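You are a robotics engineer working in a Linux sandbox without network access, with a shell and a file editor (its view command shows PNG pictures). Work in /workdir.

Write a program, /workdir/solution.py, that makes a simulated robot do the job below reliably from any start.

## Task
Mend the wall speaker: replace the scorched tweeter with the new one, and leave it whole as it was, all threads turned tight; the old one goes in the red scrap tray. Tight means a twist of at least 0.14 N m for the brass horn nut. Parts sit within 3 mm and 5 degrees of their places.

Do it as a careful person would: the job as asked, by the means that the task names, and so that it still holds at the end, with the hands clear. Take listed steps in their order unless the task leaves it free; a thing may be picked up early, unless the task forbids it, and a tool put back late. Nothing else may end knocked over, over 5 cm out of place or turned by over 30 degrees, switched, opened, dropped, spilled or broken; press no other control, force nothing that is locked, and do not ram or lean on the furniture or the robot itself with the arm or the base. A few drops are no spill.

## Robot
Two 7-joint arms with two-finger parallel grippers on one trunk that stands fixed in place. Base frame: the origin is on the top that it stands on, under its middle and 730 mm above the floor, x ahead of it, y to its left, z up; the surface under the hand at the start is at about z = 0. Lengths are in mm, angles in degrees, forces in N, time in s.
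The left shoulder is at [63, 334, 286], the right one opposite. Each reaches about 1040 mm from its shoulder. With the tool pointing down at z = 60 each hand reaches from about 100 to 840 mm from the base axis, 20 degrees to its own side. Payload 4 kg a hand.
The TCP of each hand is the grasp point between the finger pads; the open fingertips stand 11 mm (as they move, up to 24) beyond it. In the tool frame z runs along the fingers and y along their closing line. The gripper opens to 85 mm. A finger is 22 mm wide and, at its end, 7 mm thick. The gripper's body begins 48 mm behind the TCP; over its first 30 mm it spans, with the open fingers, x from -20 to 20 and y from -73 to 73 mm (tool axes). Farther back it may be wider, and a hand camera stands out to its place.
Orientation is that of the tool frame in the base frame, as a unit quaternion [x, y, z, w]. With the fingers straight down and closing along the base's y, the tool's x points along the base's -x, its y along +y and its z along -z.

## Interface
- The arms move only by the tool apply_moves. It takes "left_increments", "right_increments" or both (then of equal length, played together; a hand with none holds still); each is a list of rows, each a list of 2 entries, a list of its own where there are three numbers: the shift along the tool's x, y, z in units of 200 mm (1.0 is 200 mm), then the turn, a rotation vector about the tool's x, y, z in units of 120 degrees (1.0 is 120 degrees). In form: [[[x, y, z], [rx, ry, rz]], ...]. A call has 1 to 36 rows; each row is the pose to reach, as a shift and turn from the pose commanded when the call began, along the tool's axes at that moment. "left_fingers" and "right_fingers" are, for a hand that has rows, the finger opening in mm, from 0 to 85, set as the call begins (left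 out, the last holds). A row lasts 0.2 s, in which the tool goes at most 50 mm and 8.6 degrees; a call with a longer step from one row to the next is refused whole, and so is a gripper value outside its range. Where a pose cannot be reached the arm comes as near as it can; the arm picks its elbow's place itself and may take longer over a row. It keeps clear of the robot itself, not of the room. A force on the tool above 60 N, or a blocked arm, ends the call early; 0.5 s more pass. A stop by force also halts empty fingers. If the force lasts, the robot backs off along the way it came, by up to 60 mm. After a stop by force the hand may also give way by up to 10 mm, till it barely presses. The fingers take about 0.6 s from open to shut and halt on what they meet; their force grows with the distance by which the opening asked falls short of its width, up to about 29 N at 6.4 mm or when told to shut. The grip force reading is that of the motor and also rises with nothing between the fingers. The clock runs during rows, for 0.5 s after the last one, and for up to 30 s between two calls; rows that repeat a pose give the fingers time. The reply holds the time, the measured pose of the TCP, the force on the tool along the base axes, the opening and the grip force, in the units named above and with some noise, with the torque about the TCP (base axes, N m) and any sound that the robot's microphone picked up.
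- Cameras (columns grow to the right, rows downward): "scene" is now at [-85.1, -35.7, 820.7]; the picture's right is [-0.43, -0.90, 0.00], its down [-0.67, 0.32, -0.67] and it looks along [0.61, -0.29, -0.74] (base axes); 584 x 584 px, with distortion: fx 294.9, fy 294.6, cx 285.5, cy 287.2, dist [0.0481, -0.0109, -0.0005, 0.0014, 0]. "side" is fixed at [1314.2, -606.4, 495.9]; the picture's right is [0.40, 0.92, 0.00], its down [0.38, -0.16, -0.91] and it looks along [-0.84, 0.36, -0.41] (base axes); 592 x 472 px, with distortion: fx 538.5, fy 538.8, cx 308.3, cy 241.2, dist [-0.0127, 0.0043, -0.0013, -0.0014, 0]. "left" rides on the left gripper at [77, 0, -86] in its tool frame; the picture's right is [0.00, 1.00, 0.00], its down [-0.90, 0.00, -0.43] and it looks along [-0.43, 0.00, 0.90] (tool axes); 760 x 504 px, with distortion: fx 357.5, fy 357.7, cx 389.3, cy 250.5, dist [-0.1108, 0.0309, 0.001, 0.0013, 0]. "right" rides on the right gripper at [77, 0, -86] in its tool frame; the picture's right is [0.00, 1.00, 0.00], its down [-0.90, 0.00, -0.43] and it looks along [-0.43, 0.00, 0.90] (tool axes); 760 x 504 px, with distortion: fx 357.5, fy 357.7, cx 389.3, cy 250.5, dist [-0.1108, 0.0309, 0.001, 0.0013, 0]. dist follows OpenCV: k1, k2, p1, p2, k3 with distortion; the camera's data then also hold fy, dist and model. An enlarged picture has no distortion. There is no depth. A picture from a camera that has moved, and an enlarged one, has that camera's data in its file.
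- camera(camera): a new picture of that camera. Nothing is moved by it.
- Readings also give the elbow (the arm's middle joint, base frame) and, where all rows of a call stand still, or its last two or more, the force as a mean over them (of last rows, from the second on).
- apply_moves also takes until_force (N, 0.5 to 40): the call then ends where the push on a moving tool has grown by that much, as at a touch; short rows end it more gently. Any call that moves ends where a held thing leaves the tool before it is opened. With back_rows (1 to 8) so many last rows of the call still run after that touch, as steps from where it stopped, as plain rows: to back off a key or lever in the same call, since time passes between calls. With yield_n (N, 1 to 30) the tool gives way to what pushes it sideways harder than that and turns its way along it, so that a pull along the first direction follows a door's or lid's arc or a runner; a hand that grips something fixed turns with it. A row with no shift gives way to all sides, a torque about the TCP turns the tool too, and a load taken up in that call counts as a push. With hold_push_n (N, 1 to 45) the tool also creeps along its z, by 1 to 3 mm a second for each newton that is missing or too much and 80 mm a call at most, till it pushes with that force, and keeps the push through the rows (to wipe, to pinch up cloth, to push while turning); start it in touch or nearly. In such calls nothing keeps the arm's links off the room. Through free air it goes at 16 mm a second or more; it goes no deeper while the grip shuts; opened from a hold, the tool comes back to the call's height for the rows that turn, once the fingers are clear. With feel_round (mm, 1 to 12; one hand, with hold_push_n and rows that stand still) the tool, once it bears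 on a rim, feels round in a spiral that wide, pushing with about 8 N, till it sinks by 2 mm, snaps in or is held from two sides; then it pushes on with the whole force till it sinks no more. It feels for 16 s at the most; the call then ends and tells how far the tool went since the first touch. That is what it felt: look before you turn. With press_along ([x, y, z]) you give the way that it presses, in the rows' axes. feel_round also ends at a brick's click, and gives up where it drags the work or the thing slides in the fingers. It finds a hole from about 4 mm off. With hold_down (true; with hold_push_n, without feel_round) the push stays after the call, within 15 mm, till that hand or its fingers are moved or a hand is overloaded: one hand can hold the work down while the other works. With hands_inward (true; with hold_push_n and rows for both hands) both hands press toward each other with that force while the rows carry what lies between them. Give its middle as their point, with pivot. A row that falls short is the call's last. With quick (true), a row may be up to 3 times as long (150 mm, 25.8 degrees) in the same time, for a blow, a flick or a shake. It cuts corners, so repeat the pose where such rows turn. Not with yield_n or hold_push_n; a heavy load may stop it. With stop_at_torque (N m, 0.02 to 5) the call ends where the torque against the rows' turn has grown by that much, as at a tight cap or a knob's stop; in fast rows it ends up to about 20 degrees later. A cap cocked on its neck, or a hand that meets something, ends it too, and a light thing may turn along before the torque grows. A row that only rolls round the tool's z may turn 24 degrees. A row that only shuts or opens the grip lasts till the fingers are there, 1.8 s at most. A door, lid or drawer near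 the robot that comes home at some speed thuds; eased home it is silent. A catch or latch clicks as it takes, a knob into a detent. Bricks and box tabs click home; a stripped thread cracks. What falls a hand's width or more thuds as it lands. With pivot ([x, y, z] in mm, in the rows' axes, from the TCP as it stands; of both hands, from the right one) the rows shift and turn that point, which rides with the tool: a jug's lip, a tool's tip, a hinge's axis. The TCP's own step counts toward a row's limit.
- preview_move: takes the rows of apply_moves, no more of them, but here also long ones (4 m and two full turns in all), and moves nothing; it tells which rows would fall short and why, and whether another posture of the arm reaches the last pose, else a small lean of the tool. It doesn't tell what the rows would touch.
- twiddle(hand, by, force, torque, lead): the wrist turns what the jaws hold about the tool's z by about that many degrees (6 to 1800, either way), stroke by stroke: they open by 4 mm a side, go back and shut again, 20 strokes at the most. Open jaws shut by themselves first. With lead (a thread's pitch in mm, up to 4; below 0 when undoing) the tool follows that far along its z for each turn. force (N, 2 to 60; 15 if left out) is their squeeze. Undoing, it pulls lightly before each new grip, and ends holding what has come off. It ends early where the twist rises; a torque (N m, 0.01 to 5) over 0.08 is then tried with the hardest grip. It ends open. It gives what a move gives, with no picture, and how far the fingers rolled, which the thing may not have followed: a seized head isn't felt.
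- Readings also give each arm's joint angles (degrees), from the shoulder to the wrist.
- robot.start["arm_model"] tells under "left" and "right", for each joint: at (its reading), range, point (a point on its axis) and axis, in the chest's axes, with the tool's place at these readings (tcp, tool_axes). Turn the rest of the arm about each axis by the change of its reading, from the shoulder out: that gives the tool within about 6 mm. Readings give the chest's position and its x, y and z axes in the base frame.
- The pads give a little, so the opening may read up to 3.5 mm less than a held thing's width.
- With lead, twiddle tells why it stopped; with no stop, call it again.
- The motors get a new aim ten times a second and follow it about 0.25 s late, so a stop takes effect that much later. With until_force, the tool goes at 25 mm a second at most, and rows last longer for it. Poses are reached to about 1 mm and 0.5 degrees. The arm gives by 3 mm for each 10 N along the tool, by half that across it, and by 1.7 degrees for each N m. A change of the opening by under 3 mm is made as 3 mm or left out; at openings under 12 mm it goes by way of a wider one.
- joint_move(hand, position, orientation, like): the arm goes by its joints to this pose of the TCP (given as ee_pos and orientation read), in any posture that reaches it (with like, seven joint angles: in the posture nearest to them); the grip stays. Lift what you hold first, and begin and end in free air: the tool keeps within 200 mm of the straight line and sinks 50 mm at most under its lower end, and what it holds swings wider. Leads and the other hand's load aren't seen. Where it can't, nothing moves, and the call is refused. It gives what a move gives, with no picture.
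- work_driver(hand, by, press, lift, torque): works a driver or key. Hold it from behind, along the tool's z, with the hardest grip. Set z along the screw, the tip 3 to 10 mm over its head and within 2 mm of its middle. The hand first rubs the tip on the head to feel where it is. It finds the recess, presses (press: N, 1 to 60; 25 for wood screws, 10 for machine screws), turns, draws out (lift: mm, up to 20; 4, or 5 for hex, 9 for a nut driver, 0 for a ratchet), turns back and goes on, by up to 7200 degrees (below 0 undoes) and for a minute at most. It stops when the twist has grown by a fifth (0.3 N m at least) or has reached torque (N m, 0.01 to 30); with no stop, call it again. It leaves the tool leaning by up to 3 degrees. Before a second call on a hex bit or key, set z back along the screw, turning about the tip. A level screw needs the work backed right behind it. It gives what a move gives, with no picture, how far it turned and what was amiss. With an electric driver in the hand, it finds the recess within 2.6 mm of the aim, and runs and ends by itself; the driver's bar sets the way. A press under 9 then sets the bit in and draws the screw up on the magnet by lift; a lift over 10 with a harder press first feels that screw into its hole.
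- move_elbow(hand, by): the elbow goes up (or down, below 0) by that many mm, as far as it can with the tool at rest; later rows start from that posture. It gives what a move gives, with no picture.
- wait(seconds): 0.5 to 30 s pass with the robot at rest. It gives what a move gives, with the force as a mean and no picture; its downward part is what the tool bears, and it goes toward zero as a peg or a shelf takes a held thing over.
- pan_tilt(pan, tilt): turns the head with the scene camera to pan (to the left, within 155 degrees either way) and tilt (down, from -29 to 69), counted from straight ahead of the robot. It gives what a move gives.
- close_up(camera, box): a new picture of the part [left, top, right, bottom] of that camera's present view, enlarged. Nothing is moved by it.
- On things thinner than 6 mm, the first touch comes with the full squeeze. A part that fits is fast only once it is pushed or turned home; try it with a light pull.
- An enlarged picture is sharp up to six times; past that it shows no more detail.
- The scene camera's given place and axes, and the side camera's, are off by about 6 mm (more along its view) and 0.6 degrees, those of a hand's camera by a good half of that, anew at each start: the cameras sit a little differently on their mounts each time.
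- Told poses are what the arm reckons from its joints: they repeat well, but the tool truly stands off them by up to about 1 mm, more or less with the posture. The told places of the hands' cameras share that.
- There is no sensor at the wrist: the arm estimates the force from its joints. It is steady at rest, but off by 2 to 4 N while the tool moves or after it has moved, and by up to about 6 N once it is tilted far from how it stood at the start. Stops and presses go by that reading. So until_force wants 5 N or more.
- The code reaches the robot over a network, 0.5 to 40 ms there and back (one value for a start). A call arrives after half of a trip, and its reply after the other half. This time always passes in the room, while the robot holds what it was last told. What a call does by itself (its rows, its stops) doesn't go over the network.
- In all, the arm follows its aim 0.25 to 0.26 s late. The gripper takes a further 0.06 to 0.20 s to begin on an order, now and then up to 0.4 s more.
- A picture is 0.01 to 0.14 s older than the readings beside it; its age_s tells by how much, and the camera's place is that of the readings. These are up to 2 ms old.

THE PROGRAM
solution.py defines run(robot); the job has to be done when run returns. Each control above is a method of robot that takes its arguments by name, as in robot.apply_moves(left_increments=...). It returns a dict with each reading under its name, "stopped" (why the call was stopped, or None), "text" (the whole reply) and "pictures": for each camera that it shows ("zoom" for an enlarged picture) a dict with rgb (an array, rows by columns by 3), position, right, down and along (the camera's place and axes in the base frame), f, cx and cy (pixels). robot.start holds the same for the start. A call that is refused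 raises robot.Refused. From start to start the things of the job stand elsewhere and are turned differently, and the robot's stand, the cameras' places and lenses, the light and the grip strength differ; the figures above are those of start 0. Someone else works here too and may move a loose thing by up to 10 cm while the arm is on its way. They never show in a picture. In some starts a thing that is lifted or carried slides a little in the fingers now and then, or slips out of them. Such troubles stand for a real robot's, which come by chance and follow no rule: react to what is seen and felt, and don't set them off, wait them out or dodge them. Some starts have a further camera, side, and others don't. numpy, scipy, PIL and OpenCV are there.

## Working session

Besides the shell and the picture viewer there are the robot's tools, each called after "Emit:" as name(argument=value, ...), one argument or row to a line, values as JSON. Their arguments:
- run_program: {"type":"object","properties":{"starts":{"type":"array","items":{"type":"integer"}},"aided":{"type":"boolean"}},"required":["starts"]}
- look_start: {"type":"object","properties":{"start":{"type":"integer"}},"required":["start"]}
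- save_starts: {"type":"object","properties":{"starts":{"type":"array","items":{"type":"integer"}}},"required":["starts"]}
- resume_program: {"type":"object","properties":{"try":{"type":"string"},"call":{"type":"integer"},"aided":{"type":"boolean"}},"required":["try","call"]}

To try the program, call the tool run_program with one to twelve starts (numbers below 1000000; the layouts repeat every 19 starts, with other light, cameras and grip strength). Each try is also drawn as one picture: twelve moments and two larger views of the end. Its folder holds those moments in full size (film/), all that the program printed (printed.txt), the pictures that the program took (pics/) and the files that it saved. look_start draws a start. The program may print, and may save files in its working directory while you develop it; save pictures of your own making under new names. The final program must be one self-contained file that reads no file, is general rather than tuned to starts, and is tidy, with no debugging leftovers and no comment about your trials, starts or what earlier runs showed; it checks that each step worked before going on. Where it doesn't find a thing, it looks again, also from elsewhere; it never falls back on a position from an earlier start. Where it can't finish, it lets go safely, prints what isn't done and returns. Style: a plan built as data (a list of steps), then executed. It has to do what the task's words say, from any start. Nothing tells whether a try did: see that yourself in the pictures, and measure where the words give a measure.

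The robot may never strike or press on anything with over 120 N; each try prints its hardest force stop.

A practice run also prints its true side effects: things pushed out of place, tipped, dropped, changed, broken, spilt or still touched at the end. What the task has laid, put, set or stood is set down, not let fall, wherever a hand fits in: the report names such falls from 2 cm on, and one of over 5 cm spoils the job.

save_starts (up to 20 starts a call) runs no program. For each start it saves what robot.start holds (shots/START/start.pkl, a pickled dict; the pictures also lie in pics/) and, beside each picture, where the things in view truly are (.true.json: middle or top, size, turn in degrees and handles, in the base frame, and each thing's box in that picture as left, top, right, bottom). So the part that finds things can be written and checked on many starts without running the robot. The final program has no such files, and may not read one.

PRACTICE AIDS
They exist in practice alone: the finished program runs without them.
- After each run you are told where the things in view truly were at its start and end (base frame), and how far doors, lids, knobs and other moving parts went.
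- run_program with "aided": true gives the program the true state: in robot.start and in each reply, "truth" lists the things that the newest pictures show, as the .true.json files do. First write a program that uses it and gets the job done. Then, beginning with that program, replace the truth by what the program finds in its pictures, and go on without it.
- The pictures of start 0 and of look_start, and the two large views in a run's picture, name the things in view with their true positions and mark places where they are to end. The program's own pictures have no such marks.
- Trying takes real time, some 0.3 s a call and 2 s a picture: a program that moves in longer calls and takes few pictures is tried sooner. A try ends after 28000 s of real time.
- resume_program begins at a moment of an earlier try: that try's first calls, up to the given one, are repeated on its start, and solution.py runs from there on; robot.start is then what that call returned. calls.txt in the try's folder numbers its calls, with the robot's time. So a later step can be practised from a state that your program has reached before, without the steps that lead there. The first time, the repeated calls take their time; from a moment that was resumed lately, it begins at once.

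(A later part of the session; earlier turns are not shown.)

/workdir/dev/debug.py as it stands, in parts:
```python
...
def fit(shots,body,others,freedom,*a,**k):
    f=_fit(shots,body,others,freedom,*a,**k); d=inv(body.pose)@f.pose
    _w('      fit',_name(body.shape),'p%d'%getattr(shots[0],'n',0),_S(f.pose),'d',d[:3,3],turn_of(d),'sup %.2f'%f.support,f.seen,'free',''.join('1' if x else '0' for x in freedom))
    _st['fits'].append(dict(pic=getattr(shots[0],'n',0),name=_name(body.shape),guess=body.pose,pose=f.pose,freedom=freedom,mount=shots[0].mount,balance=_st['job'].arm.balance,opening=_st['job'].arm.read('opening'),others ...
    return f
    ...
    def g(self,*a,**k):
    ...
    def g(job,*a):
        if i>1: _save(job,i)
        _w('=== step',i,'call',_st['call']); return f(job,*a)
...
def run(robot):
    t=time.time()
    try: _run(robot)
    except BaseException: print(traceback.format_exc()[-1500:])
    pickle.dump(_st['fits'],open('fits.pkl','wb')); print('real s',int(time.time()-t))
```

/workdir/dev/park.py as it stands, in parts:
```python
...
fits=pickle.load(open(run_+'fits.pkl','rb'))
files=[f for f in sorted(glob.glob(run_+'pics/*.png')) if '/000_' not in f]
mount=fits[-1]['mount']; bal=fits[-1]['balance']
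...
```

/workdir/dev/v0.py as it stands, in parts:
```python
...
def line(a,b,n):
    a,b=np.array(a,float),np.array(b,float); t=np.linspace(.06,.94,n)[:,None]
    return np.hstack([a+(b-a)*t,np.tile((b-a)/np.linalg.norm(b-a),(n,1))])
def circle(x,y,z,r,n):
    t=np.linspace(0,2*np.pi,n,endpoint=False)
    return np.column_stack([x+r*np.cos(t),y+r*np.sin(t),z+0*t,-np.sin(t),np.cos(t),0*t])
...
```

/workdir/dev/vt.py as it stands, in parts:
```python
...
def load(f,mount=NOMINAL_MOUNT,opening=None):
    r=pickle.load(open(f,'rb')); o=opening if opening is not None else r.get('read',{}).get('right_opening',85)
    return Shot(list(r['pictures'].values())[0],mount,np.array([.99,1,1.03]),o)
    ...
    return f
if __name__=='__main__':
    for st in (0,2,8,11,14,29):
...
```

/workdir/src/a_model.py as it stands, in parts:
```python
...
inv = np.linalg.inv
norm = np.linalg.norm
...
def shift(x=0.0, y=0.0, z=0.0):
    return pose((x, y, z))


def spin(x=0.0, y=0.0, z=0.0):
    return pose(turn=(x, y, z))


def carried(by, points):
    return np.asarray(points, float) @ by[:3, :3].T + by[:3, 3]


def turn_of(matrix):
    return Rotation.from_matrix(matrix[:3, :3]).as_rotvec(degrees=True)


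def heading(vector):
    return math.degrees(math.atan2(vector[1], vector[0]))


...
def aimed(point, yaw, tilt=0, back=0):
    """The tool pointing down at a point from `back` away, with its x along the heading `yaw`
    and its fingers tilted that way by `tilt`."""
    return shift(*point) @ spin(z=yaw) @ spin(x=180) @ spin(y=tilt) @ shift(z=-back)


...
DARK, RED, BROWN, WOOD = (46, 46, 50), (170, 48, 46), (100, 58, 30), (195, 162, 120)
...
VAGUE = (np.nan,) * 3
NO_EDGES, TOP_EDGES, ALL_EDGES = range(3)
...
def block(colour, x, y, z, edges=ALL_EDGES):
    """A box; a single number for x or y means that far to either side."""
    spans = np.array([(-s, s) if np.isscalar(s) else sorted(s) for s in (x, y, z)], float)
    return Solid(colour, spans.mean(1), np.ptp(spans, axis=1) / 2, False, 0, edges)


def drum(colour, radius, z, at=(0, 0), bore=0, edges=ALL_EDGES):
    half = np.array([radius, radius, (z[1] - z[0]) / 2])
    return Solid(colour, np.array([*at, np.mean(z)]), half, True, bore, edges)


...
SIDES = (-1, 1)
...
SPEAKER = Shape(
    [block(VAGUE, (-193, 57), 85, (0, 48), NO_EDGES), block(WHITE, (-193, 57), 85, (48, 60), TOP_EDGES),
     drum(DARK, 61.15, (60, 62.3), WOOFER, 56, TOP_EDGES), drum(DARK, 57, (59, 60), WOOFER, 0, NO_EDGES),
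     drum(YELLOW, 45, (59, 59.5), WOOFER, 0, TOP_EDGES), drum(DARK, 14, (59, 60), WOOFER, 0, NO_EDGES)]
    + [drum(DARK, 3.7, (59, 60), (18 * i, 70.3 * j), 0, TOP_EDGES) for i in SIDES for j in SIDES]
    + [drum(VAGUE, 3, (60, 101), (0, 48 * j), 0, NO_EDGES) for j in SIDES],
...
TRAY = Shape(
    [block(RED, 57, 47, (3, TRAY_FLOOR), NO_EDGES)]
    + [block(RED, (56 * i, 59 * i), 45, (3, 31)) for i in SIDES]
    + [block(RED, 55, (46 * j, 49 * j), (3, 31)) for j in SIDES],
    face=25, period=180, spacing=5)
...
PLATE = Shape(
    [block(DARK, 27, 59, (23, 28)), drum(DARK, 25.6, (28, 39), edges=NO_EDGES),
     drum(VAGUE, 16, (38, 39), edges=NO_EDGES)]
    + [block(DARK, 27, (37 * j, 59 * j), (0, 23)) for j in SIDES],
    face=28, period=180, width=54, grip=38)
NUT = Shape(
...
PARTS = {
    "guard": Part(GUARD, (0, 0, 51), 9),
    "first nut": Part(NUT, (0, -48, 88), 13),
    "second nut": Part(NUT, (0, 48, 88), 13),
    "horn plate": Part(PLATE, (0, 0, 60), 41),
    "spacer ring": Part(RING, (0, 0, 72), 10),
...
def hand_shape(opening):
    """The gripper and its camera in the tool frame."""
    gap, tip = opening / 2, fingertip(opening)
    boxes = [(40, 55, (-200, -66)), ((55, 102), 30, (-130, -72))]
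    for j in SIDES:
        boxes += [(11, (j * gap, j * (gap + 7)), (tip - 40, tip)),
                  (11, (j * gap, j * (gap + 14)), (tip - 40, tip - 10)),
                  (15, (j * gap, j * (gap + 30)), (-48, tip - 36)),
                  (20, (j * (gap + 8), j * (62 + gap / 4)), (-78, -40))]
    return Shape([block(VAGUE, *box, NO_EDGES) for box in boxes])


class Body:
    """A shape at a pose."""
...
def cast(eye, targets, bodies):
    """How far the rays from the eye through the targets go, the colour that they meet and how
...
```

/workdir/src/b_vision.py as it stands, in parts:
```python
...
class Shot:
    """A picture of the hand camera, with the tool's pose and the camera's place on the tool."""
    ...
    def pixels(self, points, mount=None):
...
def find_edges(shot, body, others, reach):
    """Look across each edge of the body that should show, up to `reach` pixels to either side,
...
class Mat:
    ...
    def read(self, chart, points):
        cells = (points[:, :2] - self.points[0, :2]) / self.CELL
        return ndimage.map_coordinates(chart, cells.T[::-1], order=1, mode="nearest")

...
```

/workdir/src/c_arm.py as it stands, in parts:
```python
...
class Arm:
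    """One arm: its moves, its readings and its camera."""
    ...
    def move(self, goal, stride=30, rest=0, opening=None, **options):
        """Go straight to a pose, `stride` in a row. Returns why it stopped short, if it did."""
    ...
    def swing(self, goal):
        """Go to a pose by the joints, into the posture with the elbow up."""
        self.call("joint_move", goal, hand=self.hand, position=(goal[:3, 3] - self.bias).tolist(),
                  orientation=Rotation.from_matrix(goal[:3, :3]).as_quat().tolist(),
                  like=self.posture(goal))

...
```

View /workdir/start0/pics/000_side.png

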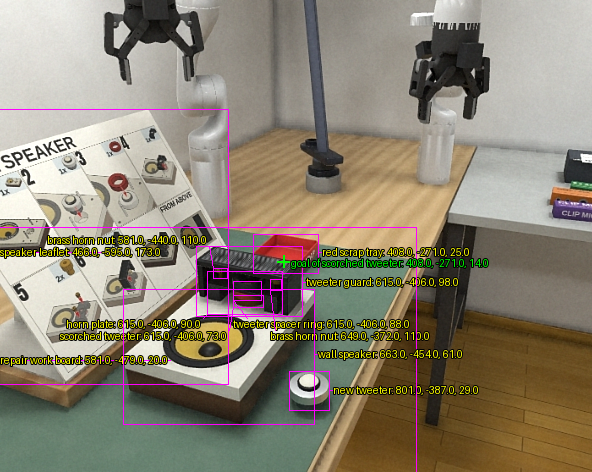

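```bash
cd /workdir && cat src/a_model.py src/b_vision.py src/c_arm.py > solution.py && cat >> solution.py <<'E'
import pickle
def run(robot):
    arm=Arm(robot,'right'); side=robot.start['pictures']['side']; out=[]
    arm.move(shift(z=40)@arm.aim)
    P=np.array([640,-290,230.]); eye=np.array(side['position']); h=heading(eye-P)
    for yaw in (h+90,h,h-90):
        arm.swing(aimed(P,yaw)); arm.move(arm.aim,rest=2,opening=52)
        d=P+(0,0,110)-eye; c=np.array([d@side['right'],d@side['down']])/(d@side['along'])*side['f']+(side['cx'],side['cy'])
        b=[int(c[0]-120),max(0,int(c[1]-120)),int(c[0]+120),int(c[1]+120)]
        p=robot.close_up(camera='side',box=b)['pictures']['zoom']; out.append((p,arm.pose))
    pickle.dump(out,open('hand.pkl','wb'))
E
```

```text
(no output)
```

Emit:
run_program(
  starts=[0],
)

```text
start 0: the program ran to its end; ended at 26 s after 10 calls; force stops 0; side effects: none; picture: runs/018_start0/film.png
truly, at the start (base frame, mm): new tweeter middle [801.0, -387.0, 29.0], turned 81.0 degrees; tweeter spacer ring middle [615.0, -406.0, 88.0], turned 135.0 degrees; horn plate middle [615.0, -406.0, 90.0], turned 135.0 degrees; brass horn nut middle [649.0, -372.0, 110.0], turned 135.0 degrees; brass horn nut middle [581.0, -440.0, 110.0], turned 135.0 degrees; tweeter guard middle [615.0, -406.0, 98.0], turned 135.0 degrees; scorched tweeter middle [615.0, -406.0, 73.0], turned 135.0 degrees; horn scrap top [408.0, -271.0, 14.0], turned 135.0 degrees; speaker leaflet middle [466.0, -595.0, 173.0], turned 135.0 degrees; repair work board middle [581.0, -479.0, 20.0], turned 135.0 degrees; red scrap tray middle [408.0, -271.0, 25.0], turned 135.0 degrees; wall speaker middle [663.0, -454.0, 61.0], turned 135.0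 degrees
truly, at the end (base frame, mm): new tweeter middle [801.0, -387.0, 29.0], turned 81.0 degrees; tweeter spacer ring middle [615.0, -406.0, 88.0], turned 135.0 degrees; horn plate middle [615.0, -406.0, 90.0], turned 135.0 degrees; brass horn nut middle [649.0, -372.0, 110.0], turned 135.0 degrees; brass horn nut middle [581.0, -440.0, 110.0], turned 135.0 degrees; tweeter guard middle [615.0, -406.0, 98.0], turned 135.0 degrees; scorched tweeter middle [615.0, -406.0, 73.0], turned 135.0 degrees; horn scrap top [408.0, -271.0, 14.0], turned 135.0 degrees; wall speaker middle [663.0, -454.0, 61.0], turned 135.0 degrees; red scrap tray middle [408.0, -271.0, 25.0], turned 135.0 degrees; repair work board middle [581.0, -479.0, 20.0], turned 135.0 degrees; speaker leaflet middle [466.0, -595.0, 173.0], turned 135.0 degrees
```

```bash
cd /workdir && cat > dev/hand.py <<'E'
import pickle
exec(open('/workdir/src/a_model.py').read())
ims=[]
for p,T in pickle.load(open('/workdir/runs/018_start0/hand.pkl','rb')):
    im=np.ascontiguousarray(p['rgb'][:,:,::-1]); print(im.shape,p['f'])
    def px(q):
        d=carried(T,q)-p['position']; return np.c_[d@p['right'],d@p['down']]/(d@np.array(p['along']))[:,None]*p['f']+(p['cx'],p['cy'])
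    for q in px(hand_shape(52).points): cv2.circle(im,tuple(map(int,q)),1,(0,255,0),-1)
    for z in range(0,-221,-20):
        for q in px([(x,0,z) for x in range(-100,101,20)]): cv2.circle(im,tuple(map(int,q)),1,(0,0,255),-1)
    ims.append(im)
cv2.imwrite('/workdir/pics/hand.png',np.hstack([cv2.resize(i,(640,640)) for i in ims]))
E
python dev/hand.py
```

```text
(476, 592, 3) 1066.7
(476, 592, 3) 1066.7
(476, 592, 3) 1066.7
```

View /workdir/pics/hand.png

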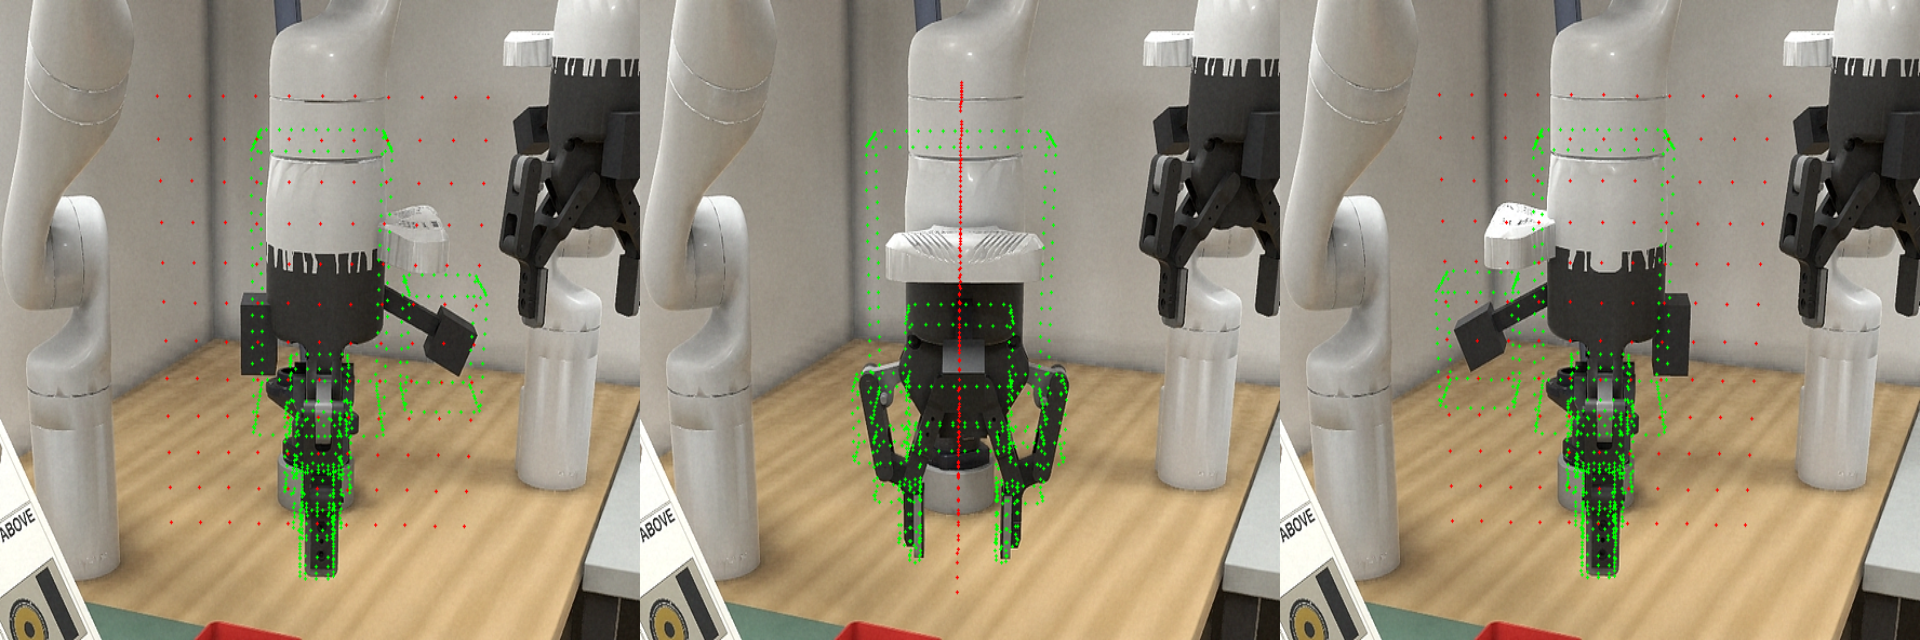

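```bash
cd /workdir && cat > dev/ov.py <<'E'
# ov.py run pic[,pic..] : overlay the fits of these pictures
import sys,pickle,json,glob
exec(''.join(open('/workdir/src/'+f).read() for f in ('a_model.py','b_vision.py')))
from PIL import Image
def load(run):
    run='/workdir/runs/'+run+'/'
    fits=pickle.load(open(run+'fits.pkl','rb'))
    files=[f for f in sorted(glob.glob(run+'pics/*.png')) if '/000_' not in f]
    first=min(f['pic'] for f in fits if f['pic'])
    return fits,{i+first:f for i,f in enumerate(files)}
def pic(f):
    d=json.load(open(f[:-3]+'json')); d['rgb']=np.array(Image.open(f).convert('RGB')); return d
def shape(n): return SPEAKER if n=='speaker' else TRAY if n=='tray' else PARTS[n].shape
def draw(shot,name,P,im,col,others=()):
    s=shape(name); q=carried(P,s.edges[:,:3]); d=cast(shot.eye,q,[*others,Body(s,P),shot.hand])[0]; ok=d>norm(q-shot.eye,axis=1)-1.5
    for x in shot.pixels(q[ok]): cv2.circle(im,tuple(int(v*16) for v in x),12,col,-1,cv2.LINE_AA,4)
if __name__=='__main__':
    fits,files=load(sys.argv[1]); ims=[]
    for n in map(int,sys.argv[2].split(',')):
        im=np.ascontiguousarray((255*(pic(files[n])['rgb'][:,:,::-1]/255.)**.75).astype(np.uint8))
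        fs=[f for f in fits if f['pic']==n]
        for name in {f['name'] for f in fs}:
            if len(sys.argv)>3: break
            f=max((f for f in fs if f['name']==name),key=lambda f:f['support'])
            draw(Shot(pic(files[n]),f['mount'],f['balance'],f['opening']),name,f['pose'],im,(0,255,0) if f['support']>.55 else (0,0,255))
        cv2.putText(im,str(n),(5,20),0,.7,(0,255,255),2); ims.append(im)
    if len(ims)>1 and len(ims)%2: ims.append(ims[0]*0)
    out=ims[0] if len(ims)==1 else np.vstack([np.hstack(ims[i:i+2]) for i in range(0,len(ims),2)])
    cv2.imwrite('/workdir/pics/ov.png',out)
E
python dev/ov.py 017_start2 34,35
```

```text
(no output)
```

View /workdir/pics/ov.png

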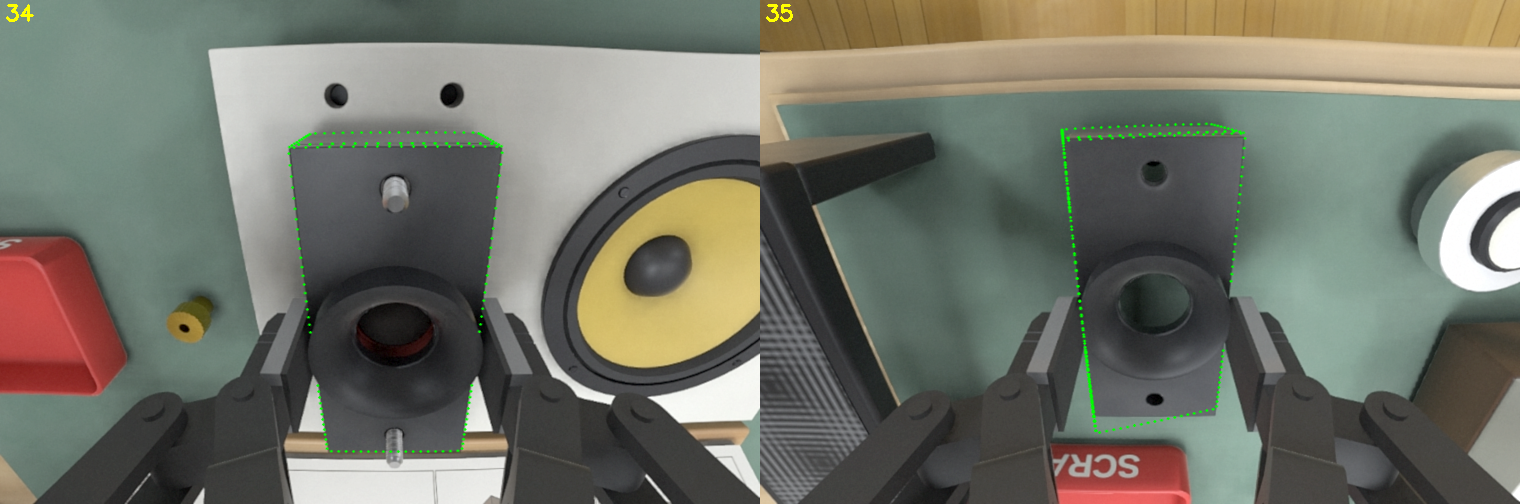

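```bash
cd /workdir && python - <<'E'
p='src/a_model.py'; s=open(p).read()
s=s.replace('''    boxes = [(40, 55, (-200, -66)), ((55, 102), 30, (-130, -72))]
''','''    boxes = [(38, 45, (-220, -88)), (20, 45, (-90, -60)), ((-56, -30), 20, (-130, -78)),
             ((38, 102), 20, (-130, -72)), ((35, 82), 50, (-170, -130))]
''')
open(p,'w').write(s)
E
cat > dev/t2.py <<'E'
import sys; sys.argv=['x']
__name__='x'
exec(open('/workdir/dev/ov.py').read())
np.set_printoptions(suppress=True,precision=2,linewidth=200)
for run,n in (('017_start2',34),('016_start0',34),('017_start2',35)):
    fits,files=load(run); f=[f for f in fits if f['pic']==n][0]
    shot=Shot(pic(files[n]),f['mount'],f['balance'],f['opening']); others=[Body(shape(a),b) for a,b in f['others']]
    for dz in (0,-7,-14,-21):
        r=fit([shot],Body(PLATE,f['guess']@shift(z=dz)),others,(0,10,10,12,0,0),(14,8,5,3,2,2)); d=inv(f['guess'])@r.pose
        m=find_edges(shot,Body(PLATE,r.pose),others,4)
        res=((shot.pixels(carried(r.pose,PLATE.edges[m.keep,:3]))-m.target)*m.normal).sum(1)
        print(run,n,dz,d[:3,3],turn_of(d),'%.2f'%r.support,r.seen,np.percentile(abs(res[m.telling]),[25,50,75,90]))
    E=PLATE.edges[m.keep]
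    if n==34:
      r=fit([shot],Body(PLATE,f['guess']),others,(3,3,0,0,0,1),(8,5,3,2,2)); m=find_edges(shot,Body(PLATE,r.pose),others,6);E=PLATE.edges[m.keep]
      res=((shot.pixels(carried(r.pose,E[:,:3]))-m.target)*m.normal).sum(1)
      for e,x,t,nn in list(zip(E,res,m.telling,m.normal))[::5]:
        if t and run[:3]=='017': print(e[:3],nn,'%.1f'%x)
E
python dev/t2.py
```

```text
017_start2 34 0 [0.   1.19 1.43] [1.98 0.   0.  ] 0.54 59 [0.4  0.96 2.62 3.3 ]
017_start2 34 -7 [0.   1.19 1.43] [1.98 0.   0.  ] 0.53 58 [0.4  0.96 2.62 3.33]
017_start2 34 -14 [0.   1.19 1.43] [1.98 0.   0.  ] 0.53 58 [0.41 0.95 2.62 3.34]
017_start2 34 -21 [0.   1.19 1.43] [1.98 0.   0.  ] 0.52 57 [0.4  0.95 2.62 3.3 ]
[-25.5  59.   28. ] [0.02 1.  ] -2.6
[-10.5  59.   28. ] [0.01 1.  ] -2.6
[ 7.5 59.  28. ] [-0.  1.] -2.8
[22.5 59.  28. ] [-0.02  1.  ] -3.6
[-27.   -57.52  28.  ] [0.99 0.11] 0.2
[ 27.   -48.67  28.  ] [ 0.99 -0.11] -0.2
[-27.   -42.77  28.  ] [0.99 0.12] 0.0
[ 27.   -33.92  28.  ] [ 0.99 -0.12] -0.1
[-27.   -28.02  28.  ] [0.99 0.13] 0.3
[ 27.   -19.17  28.  ] [ 0.99 -0.13] -0.3
[-27.    22.12  28.  ] [0.99 0.15] 0.4
[27.   30.97 28.  ] [ 0.99 -0.14] -0.3
[-27.    36.88  28.  ] [0.99 0.15] 0.5
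[27.   45.72 28.  ] [ 0.99 -0.15] -0.3
[-27.    51.62  28.  ] [0.99 0.15] 6.2
[ 27.   -59.    24.25] [0.54 0.84] -1.0
[-22.5 -59.    0. ] [-0.01  1.  ] 0.5
[ -7.5 -59.    0. ] [-0.  1.] 2.7
[  7.5 -59.    0. ] [0.01 1.  ] 1.6
[ 22.5 -59.    0. ] [0.02 1.  ] 2.1
[-27.   -59.     4.31] [ 0.49 -0.87] 0.4
[ 27.   -59.    12.94] [0.53 0.84] -0.6
[-27.   -59.    18.69] [ 0.49 -0.87] 0.7
016_start0 34 0 [ 0.   -0.06  3.62] [ 1.27 -0.   -0.  ] 0.50 55 [0.13 0.91 3.51 4.47]
016_start0 34 -7 [ 0.   -0.37 -1.58] [-0.62 -0.   -0.  ] 0.37 41 [0.29 1.3  3.08 3.32]
016_start0 34 -14 [ 0.   -0.06  3.63] [1.27 0.   0.  ] 0.50 55 [0.13 0.91 3.51 4.47]
016_start0 34 -21 [ 0.   -6.04 -5.04] [-8.97  0.   -0.  ] 0.14 15 [0.93 1.64 2.63 3.63]
017_start2 35 0 [  0.     2.19 -11.77] [ 6.31 -0.   -0.  ] 0.44 43 [0.42 1.38 2.87 4.5 ]
017_start2 35 -7 [ -0.     1.9  -14.33] [ 5.23 -0.   -0.  ] 0.44 76 [0.53 1.38 2.78 4.71]
017_start2 35 -14 [  0.    -1.69 -18.37] [-1.95 -0.   -0.  ] 0.45 54 [0.34 1.33 2.99 3.82]
017_start2 35 -21 [ -0.     1.81 -20.34] [-3.58 -0.   -0.  ] 0.46 55 [0.3  1.24 2.26 2.85]
```

```bash
cd /workdir && cat > dev/t3.py <<'E'
__name__='x'
exec(open('/workdir/dev/ov.py').read())
ims=[]
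for run,n in (('017_start2',34),('017_start2',32),('017_start2',35)):
    fits,files=load(run); f=[f for f in fits if f['pic']==n][0]; p=pic(files[n])
    shot=Shot(p,f['mount'],f['balance'],f['opening'])
    P=[g for g in fits if g['pic']==34][0]['pose'] if n!=35 else f['guess']@shift(z=-16)
    q=shot.pixels(carried(P,PLATE.edges[:,:3])); lo=(q.min(0)-15).astype(int).clip(0); hi=(q.max(0)+15).astype(int)
    k=950/(hi-lo)[1]
    im=cv2.resize((255*(p['rgb'][lo[1]:hi[1],lo[0]:hi[0],::-1]/255.)**.6).astype(np.uint8),None,fx=k,fy=k,interpolation=cv2.INTER_CUBIC)
    for x in (q-lo+.5)*k: cv2.circle(im,tuple(map(int,x)),1,(0,255,0),-1)
    t=np.linspace(0,6.28,40)
    for r,z in((25.6,39),(12,28),(12,23),(25.6,28)):
        for x in (shot.pixels(carried(P,np.c_[r*np.cos(t),r*np.sin(t),t*0+z]))-lo+.5)*k: cv2.circle(im,tuple(map(int,x)),1,(0,0,255) if z!=28 else (255,255,0),-1)
    ims.append(im[:945])
cv2.imwrite('/workdir/pics/ov.png',np.hstack(ims))
E
python dev/t3.py
```

```text
(no output)
```

View /workdir/pics/ov.png

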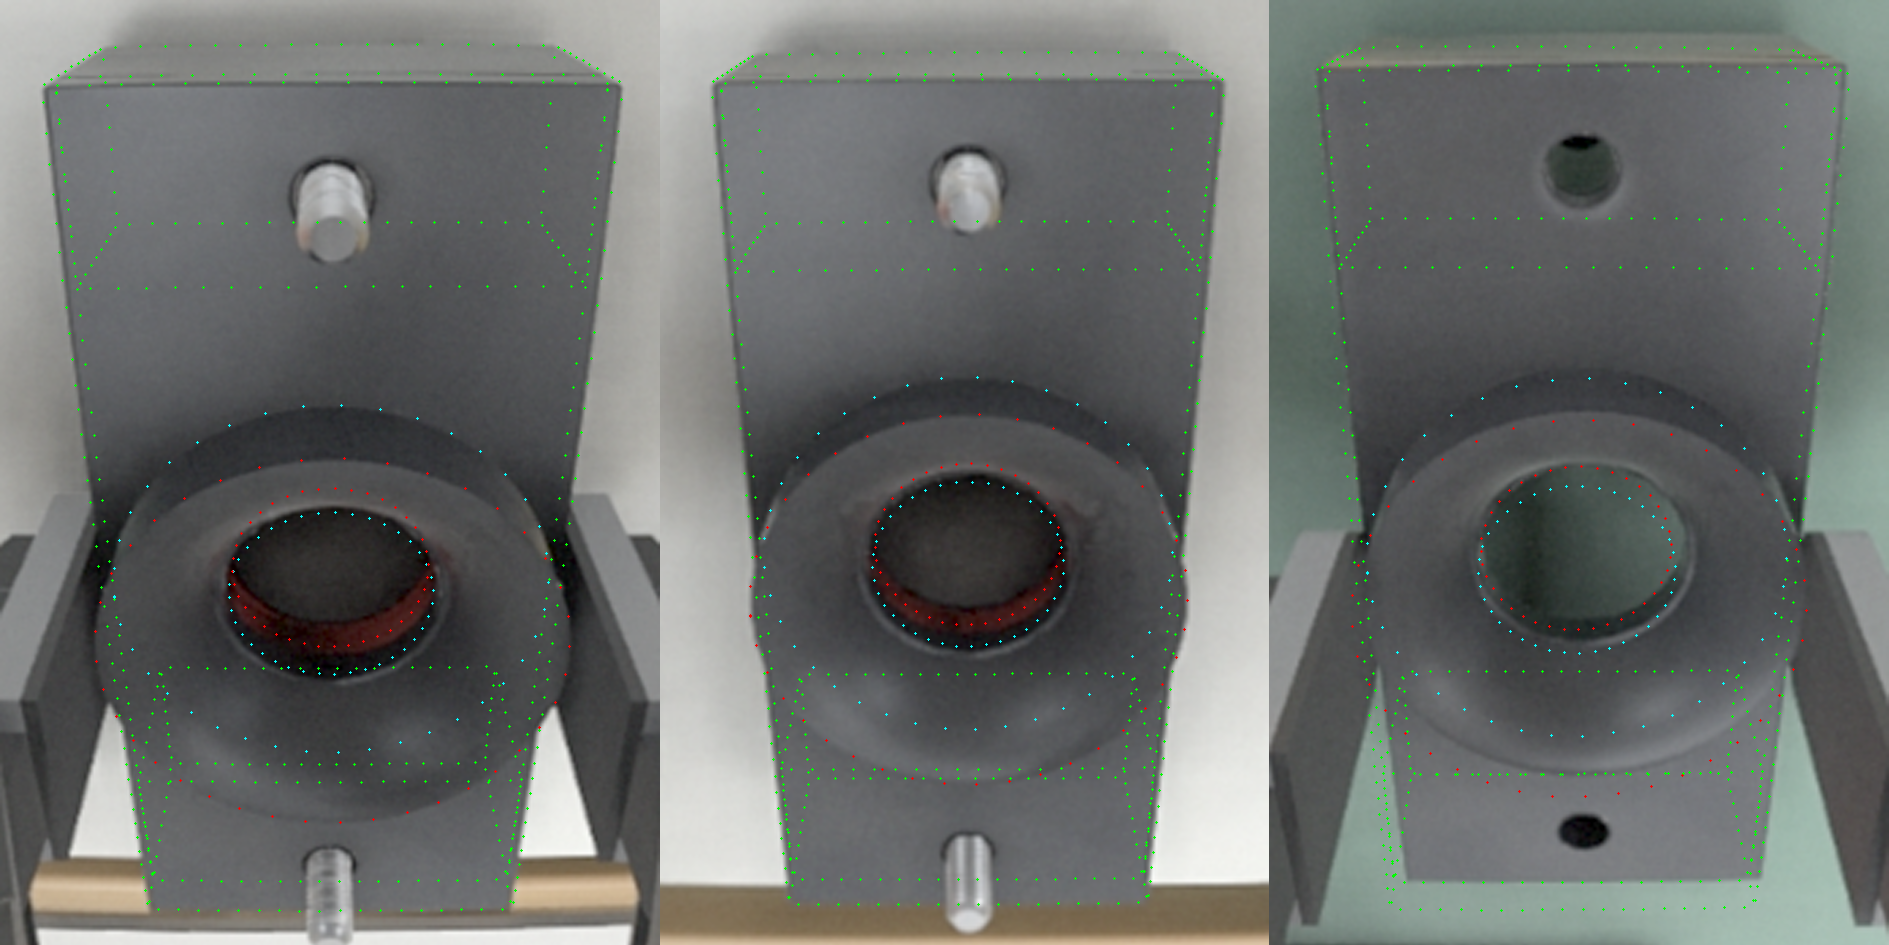

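```bash
cd /workdir && python - <<'E'
p='src/a_model.py'; s=open(p).read()
s=s.replace('''    [block(DARK, 27, 59, (23, 28)), drum(DARK, 25.6, (28, 39), edges=NO_EDGES),
     drum(VAGUE, 16, (38, 39), edges=NO_EDGES)]
    + [block(DARK, 27, (37 * j, 59 * j), (0, 23)) for j in SIDES],
    face=28, period=180, width=54, grip=38)''','''    [block(DARK, 27, 59, (23, 28), TOP_EDGES), drum(DARK, 25.6, (28, 39), edges=TOP_EDGES),
     drum(VAGUE, 16, (38, 39), edges=NO_EDGES)]
    + [block(DARK, 27, (37 * j, 59 * j), (0, 23), NO_EDGES) for j in SIDES],
    face=28, period=180, width=54, grip=38, spacing=2)''')
open(p,'w').write(s)
E
python dev/t2.py | grep start; python - <<'E'
__name__='x'
exec(open('/workdir/dev/ov.py').read())
np.set_printoptions(suppress=True,precision=2,linewidth=200)
for run in('017_start2','016_start0'):
  fits,files=load(run)
  for n in (31,32,33):
    f=[f for f in fits if f['pic']==n][0]; shot=Shot(pic(files[n]),f['mount'],f['balance'],f['opening'])
    others=[Body(shape(a),b) for a,b in f['others'] if a!='horn plate']+[Body(SPEAKER,f['pose'])]
    G=f['pose']@shift(z=60); r=fit([shot],Body(PLATE,G),others,(0,10,10,12,0,0),(14,8,5,3,2,2)); d=inv(G)@r.pose
    print(run,n,d[:3,3],turn_of(d),'%.2f'%r.support,r.seen,len(PLATE.edges))
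E
```

```text
017_start2 34 0 [0.   1.21 1.52] [1.89 0.   0.  ] 0.60 65 [0.24 0.81 2.39 3.01]
017_start2 34 -7 [ 0.    0.08 -0.31] [-0.31 -0.    0.  ] 0.75 82 [0.12 0.22 1.76 4.33]
017_start2 34 -14 [0.   1.21 1.52] [1.89 0.   0.  ] 0.60 65 [0.23 0.81 2.34 2.99]
017_start2 34 -21 [ 0.    6.51 -6.34] [9.35 0.   0.  ] 0.47 69 [0.27 0.72 2.17 3.73]
016_start0 34 0 [-0.    0.06  3.44] [ 1.44 -0.    0.  ] 0.57 62 [0.18 0.5  3.45 4.17]
016_start0 34 -7 [0.   0.06 3.44] [1.44 0.   0.  ] 0.57 62 [0.18 0.5  3.45 4.18]
016_start0 34 -14 [ 0.   -4.53 -1.62] [-0.8  0.   0. ] 0.34 38 [0.09 1.97 3.27 3.5 ]
016_start0 34 -21 [0.   0.06 3.44] [ 1.44 -0.   -0.  ] 0.57 62 [0.18 0.5  3.45 4.18]
017_start2 35 0 [-0.   -3.04 -2.92] [-1.69 -0.   -0.  ] 0.16 18 [0.45 1.21 2.98 5.11]
017_start2 35 -7 [  0.     0.06 -15.8 ] [ 1.26 -0.   -0.  ] 0.46 57 [0.15 1.21 3.53 8.36]
017_start2 35 -14 [  0.    -1.77 -18.23] [-2.05 -0.   -0.  ] 0.52 66 [0.32 1.11 2.98 3.75]
017_start2 35 -21 [  0.    -1.76 -18.25] [-2.04 -0.   -0.  ] 0.52 66 [0.33 1.15 3.   3.82]
017_start2 31 [ 0.   -0.05  0.16] [-0.27 -0.    0.  ] 0.99 150 252
017_start2 32 [0.   1.88 3.42] [3.67 0.   0.  ] 0.45 68 252
017_start2 33 [-0.    1.71  0.94] [ 2.01  0.   -0.  ] 0.62 89 252
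016_start0 31 [-0.   -0.38  1.23] [-0.27 -0.    0.  ] 1.00 152 252
016_start0 32 [-0.   -0.35  0.47] [-0.59 -0.    0.  ] 0.82 118 252
016_start0 33 [0.   2.01 1.8 ] [ 2.48 -0.   -0.  ] 0.61 87 252
```

```bash
cd /workdir && cat > dev/t3.py <<'E'
__name__='x'
exec(open('/workdir/dev/ov.py').read())
ims=[]
for run,n,dz in (('017_start2',34,0),('016_start0',33,0),('017_start2',35,-18.2)):
    fits,files=load(run); f=[f for f in fits if f['pic']==n][0]; p=pic(files[n])
    shot=Shot(p,f['mount'],f['balance'],f['opening'])
    P=f['guess'] if n==34 else f['pose']@shift(z=60) if n==33 else f['guess']@shift(0,-1.8,dz)@spin(x=-2)
    others=[Body(shape(a),b) for a,b in f['others'] if a!='horn plate']+([Body(SPEAKER,f['pose'])] if n==33 else [])
    m=find_edges(shot,Body(PLATE,P),others,8)
    q=shot.pixels(carried(P,PLATE.edges[:,:3])); lo=(q.min(0)-25).astype(int).clip(0); hi=(q.max(0)+25).astype(int)
    k=950/(hi-lo)[1]
    im=cv2.resize(p['rgb'][lo[1]:hi[1],lo[0]:hi[0],::-1],None,fx=k,fy=k,interpolation=cv2.INTER_CUBIC)
    for x,y,ok,t in zip((q[m.keep]-lo+.5)*k,(m.target-lo+.5)*k,m.found,m.telling):
        cv2.circle(im,tuple(map(int,x)),2,(0,255,0) if t else (255,255,0),-1)
        if ok: cv2.line(im,tuple(map(int,x)),tuple(map(int,y)),(0,0,255),1)
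    ims.append(im[:945])
cv2.imwrite('/workdir/pics/ov.png',np.hstack(ims))
E
python dev/t3.py
```

```text
(no output)
```

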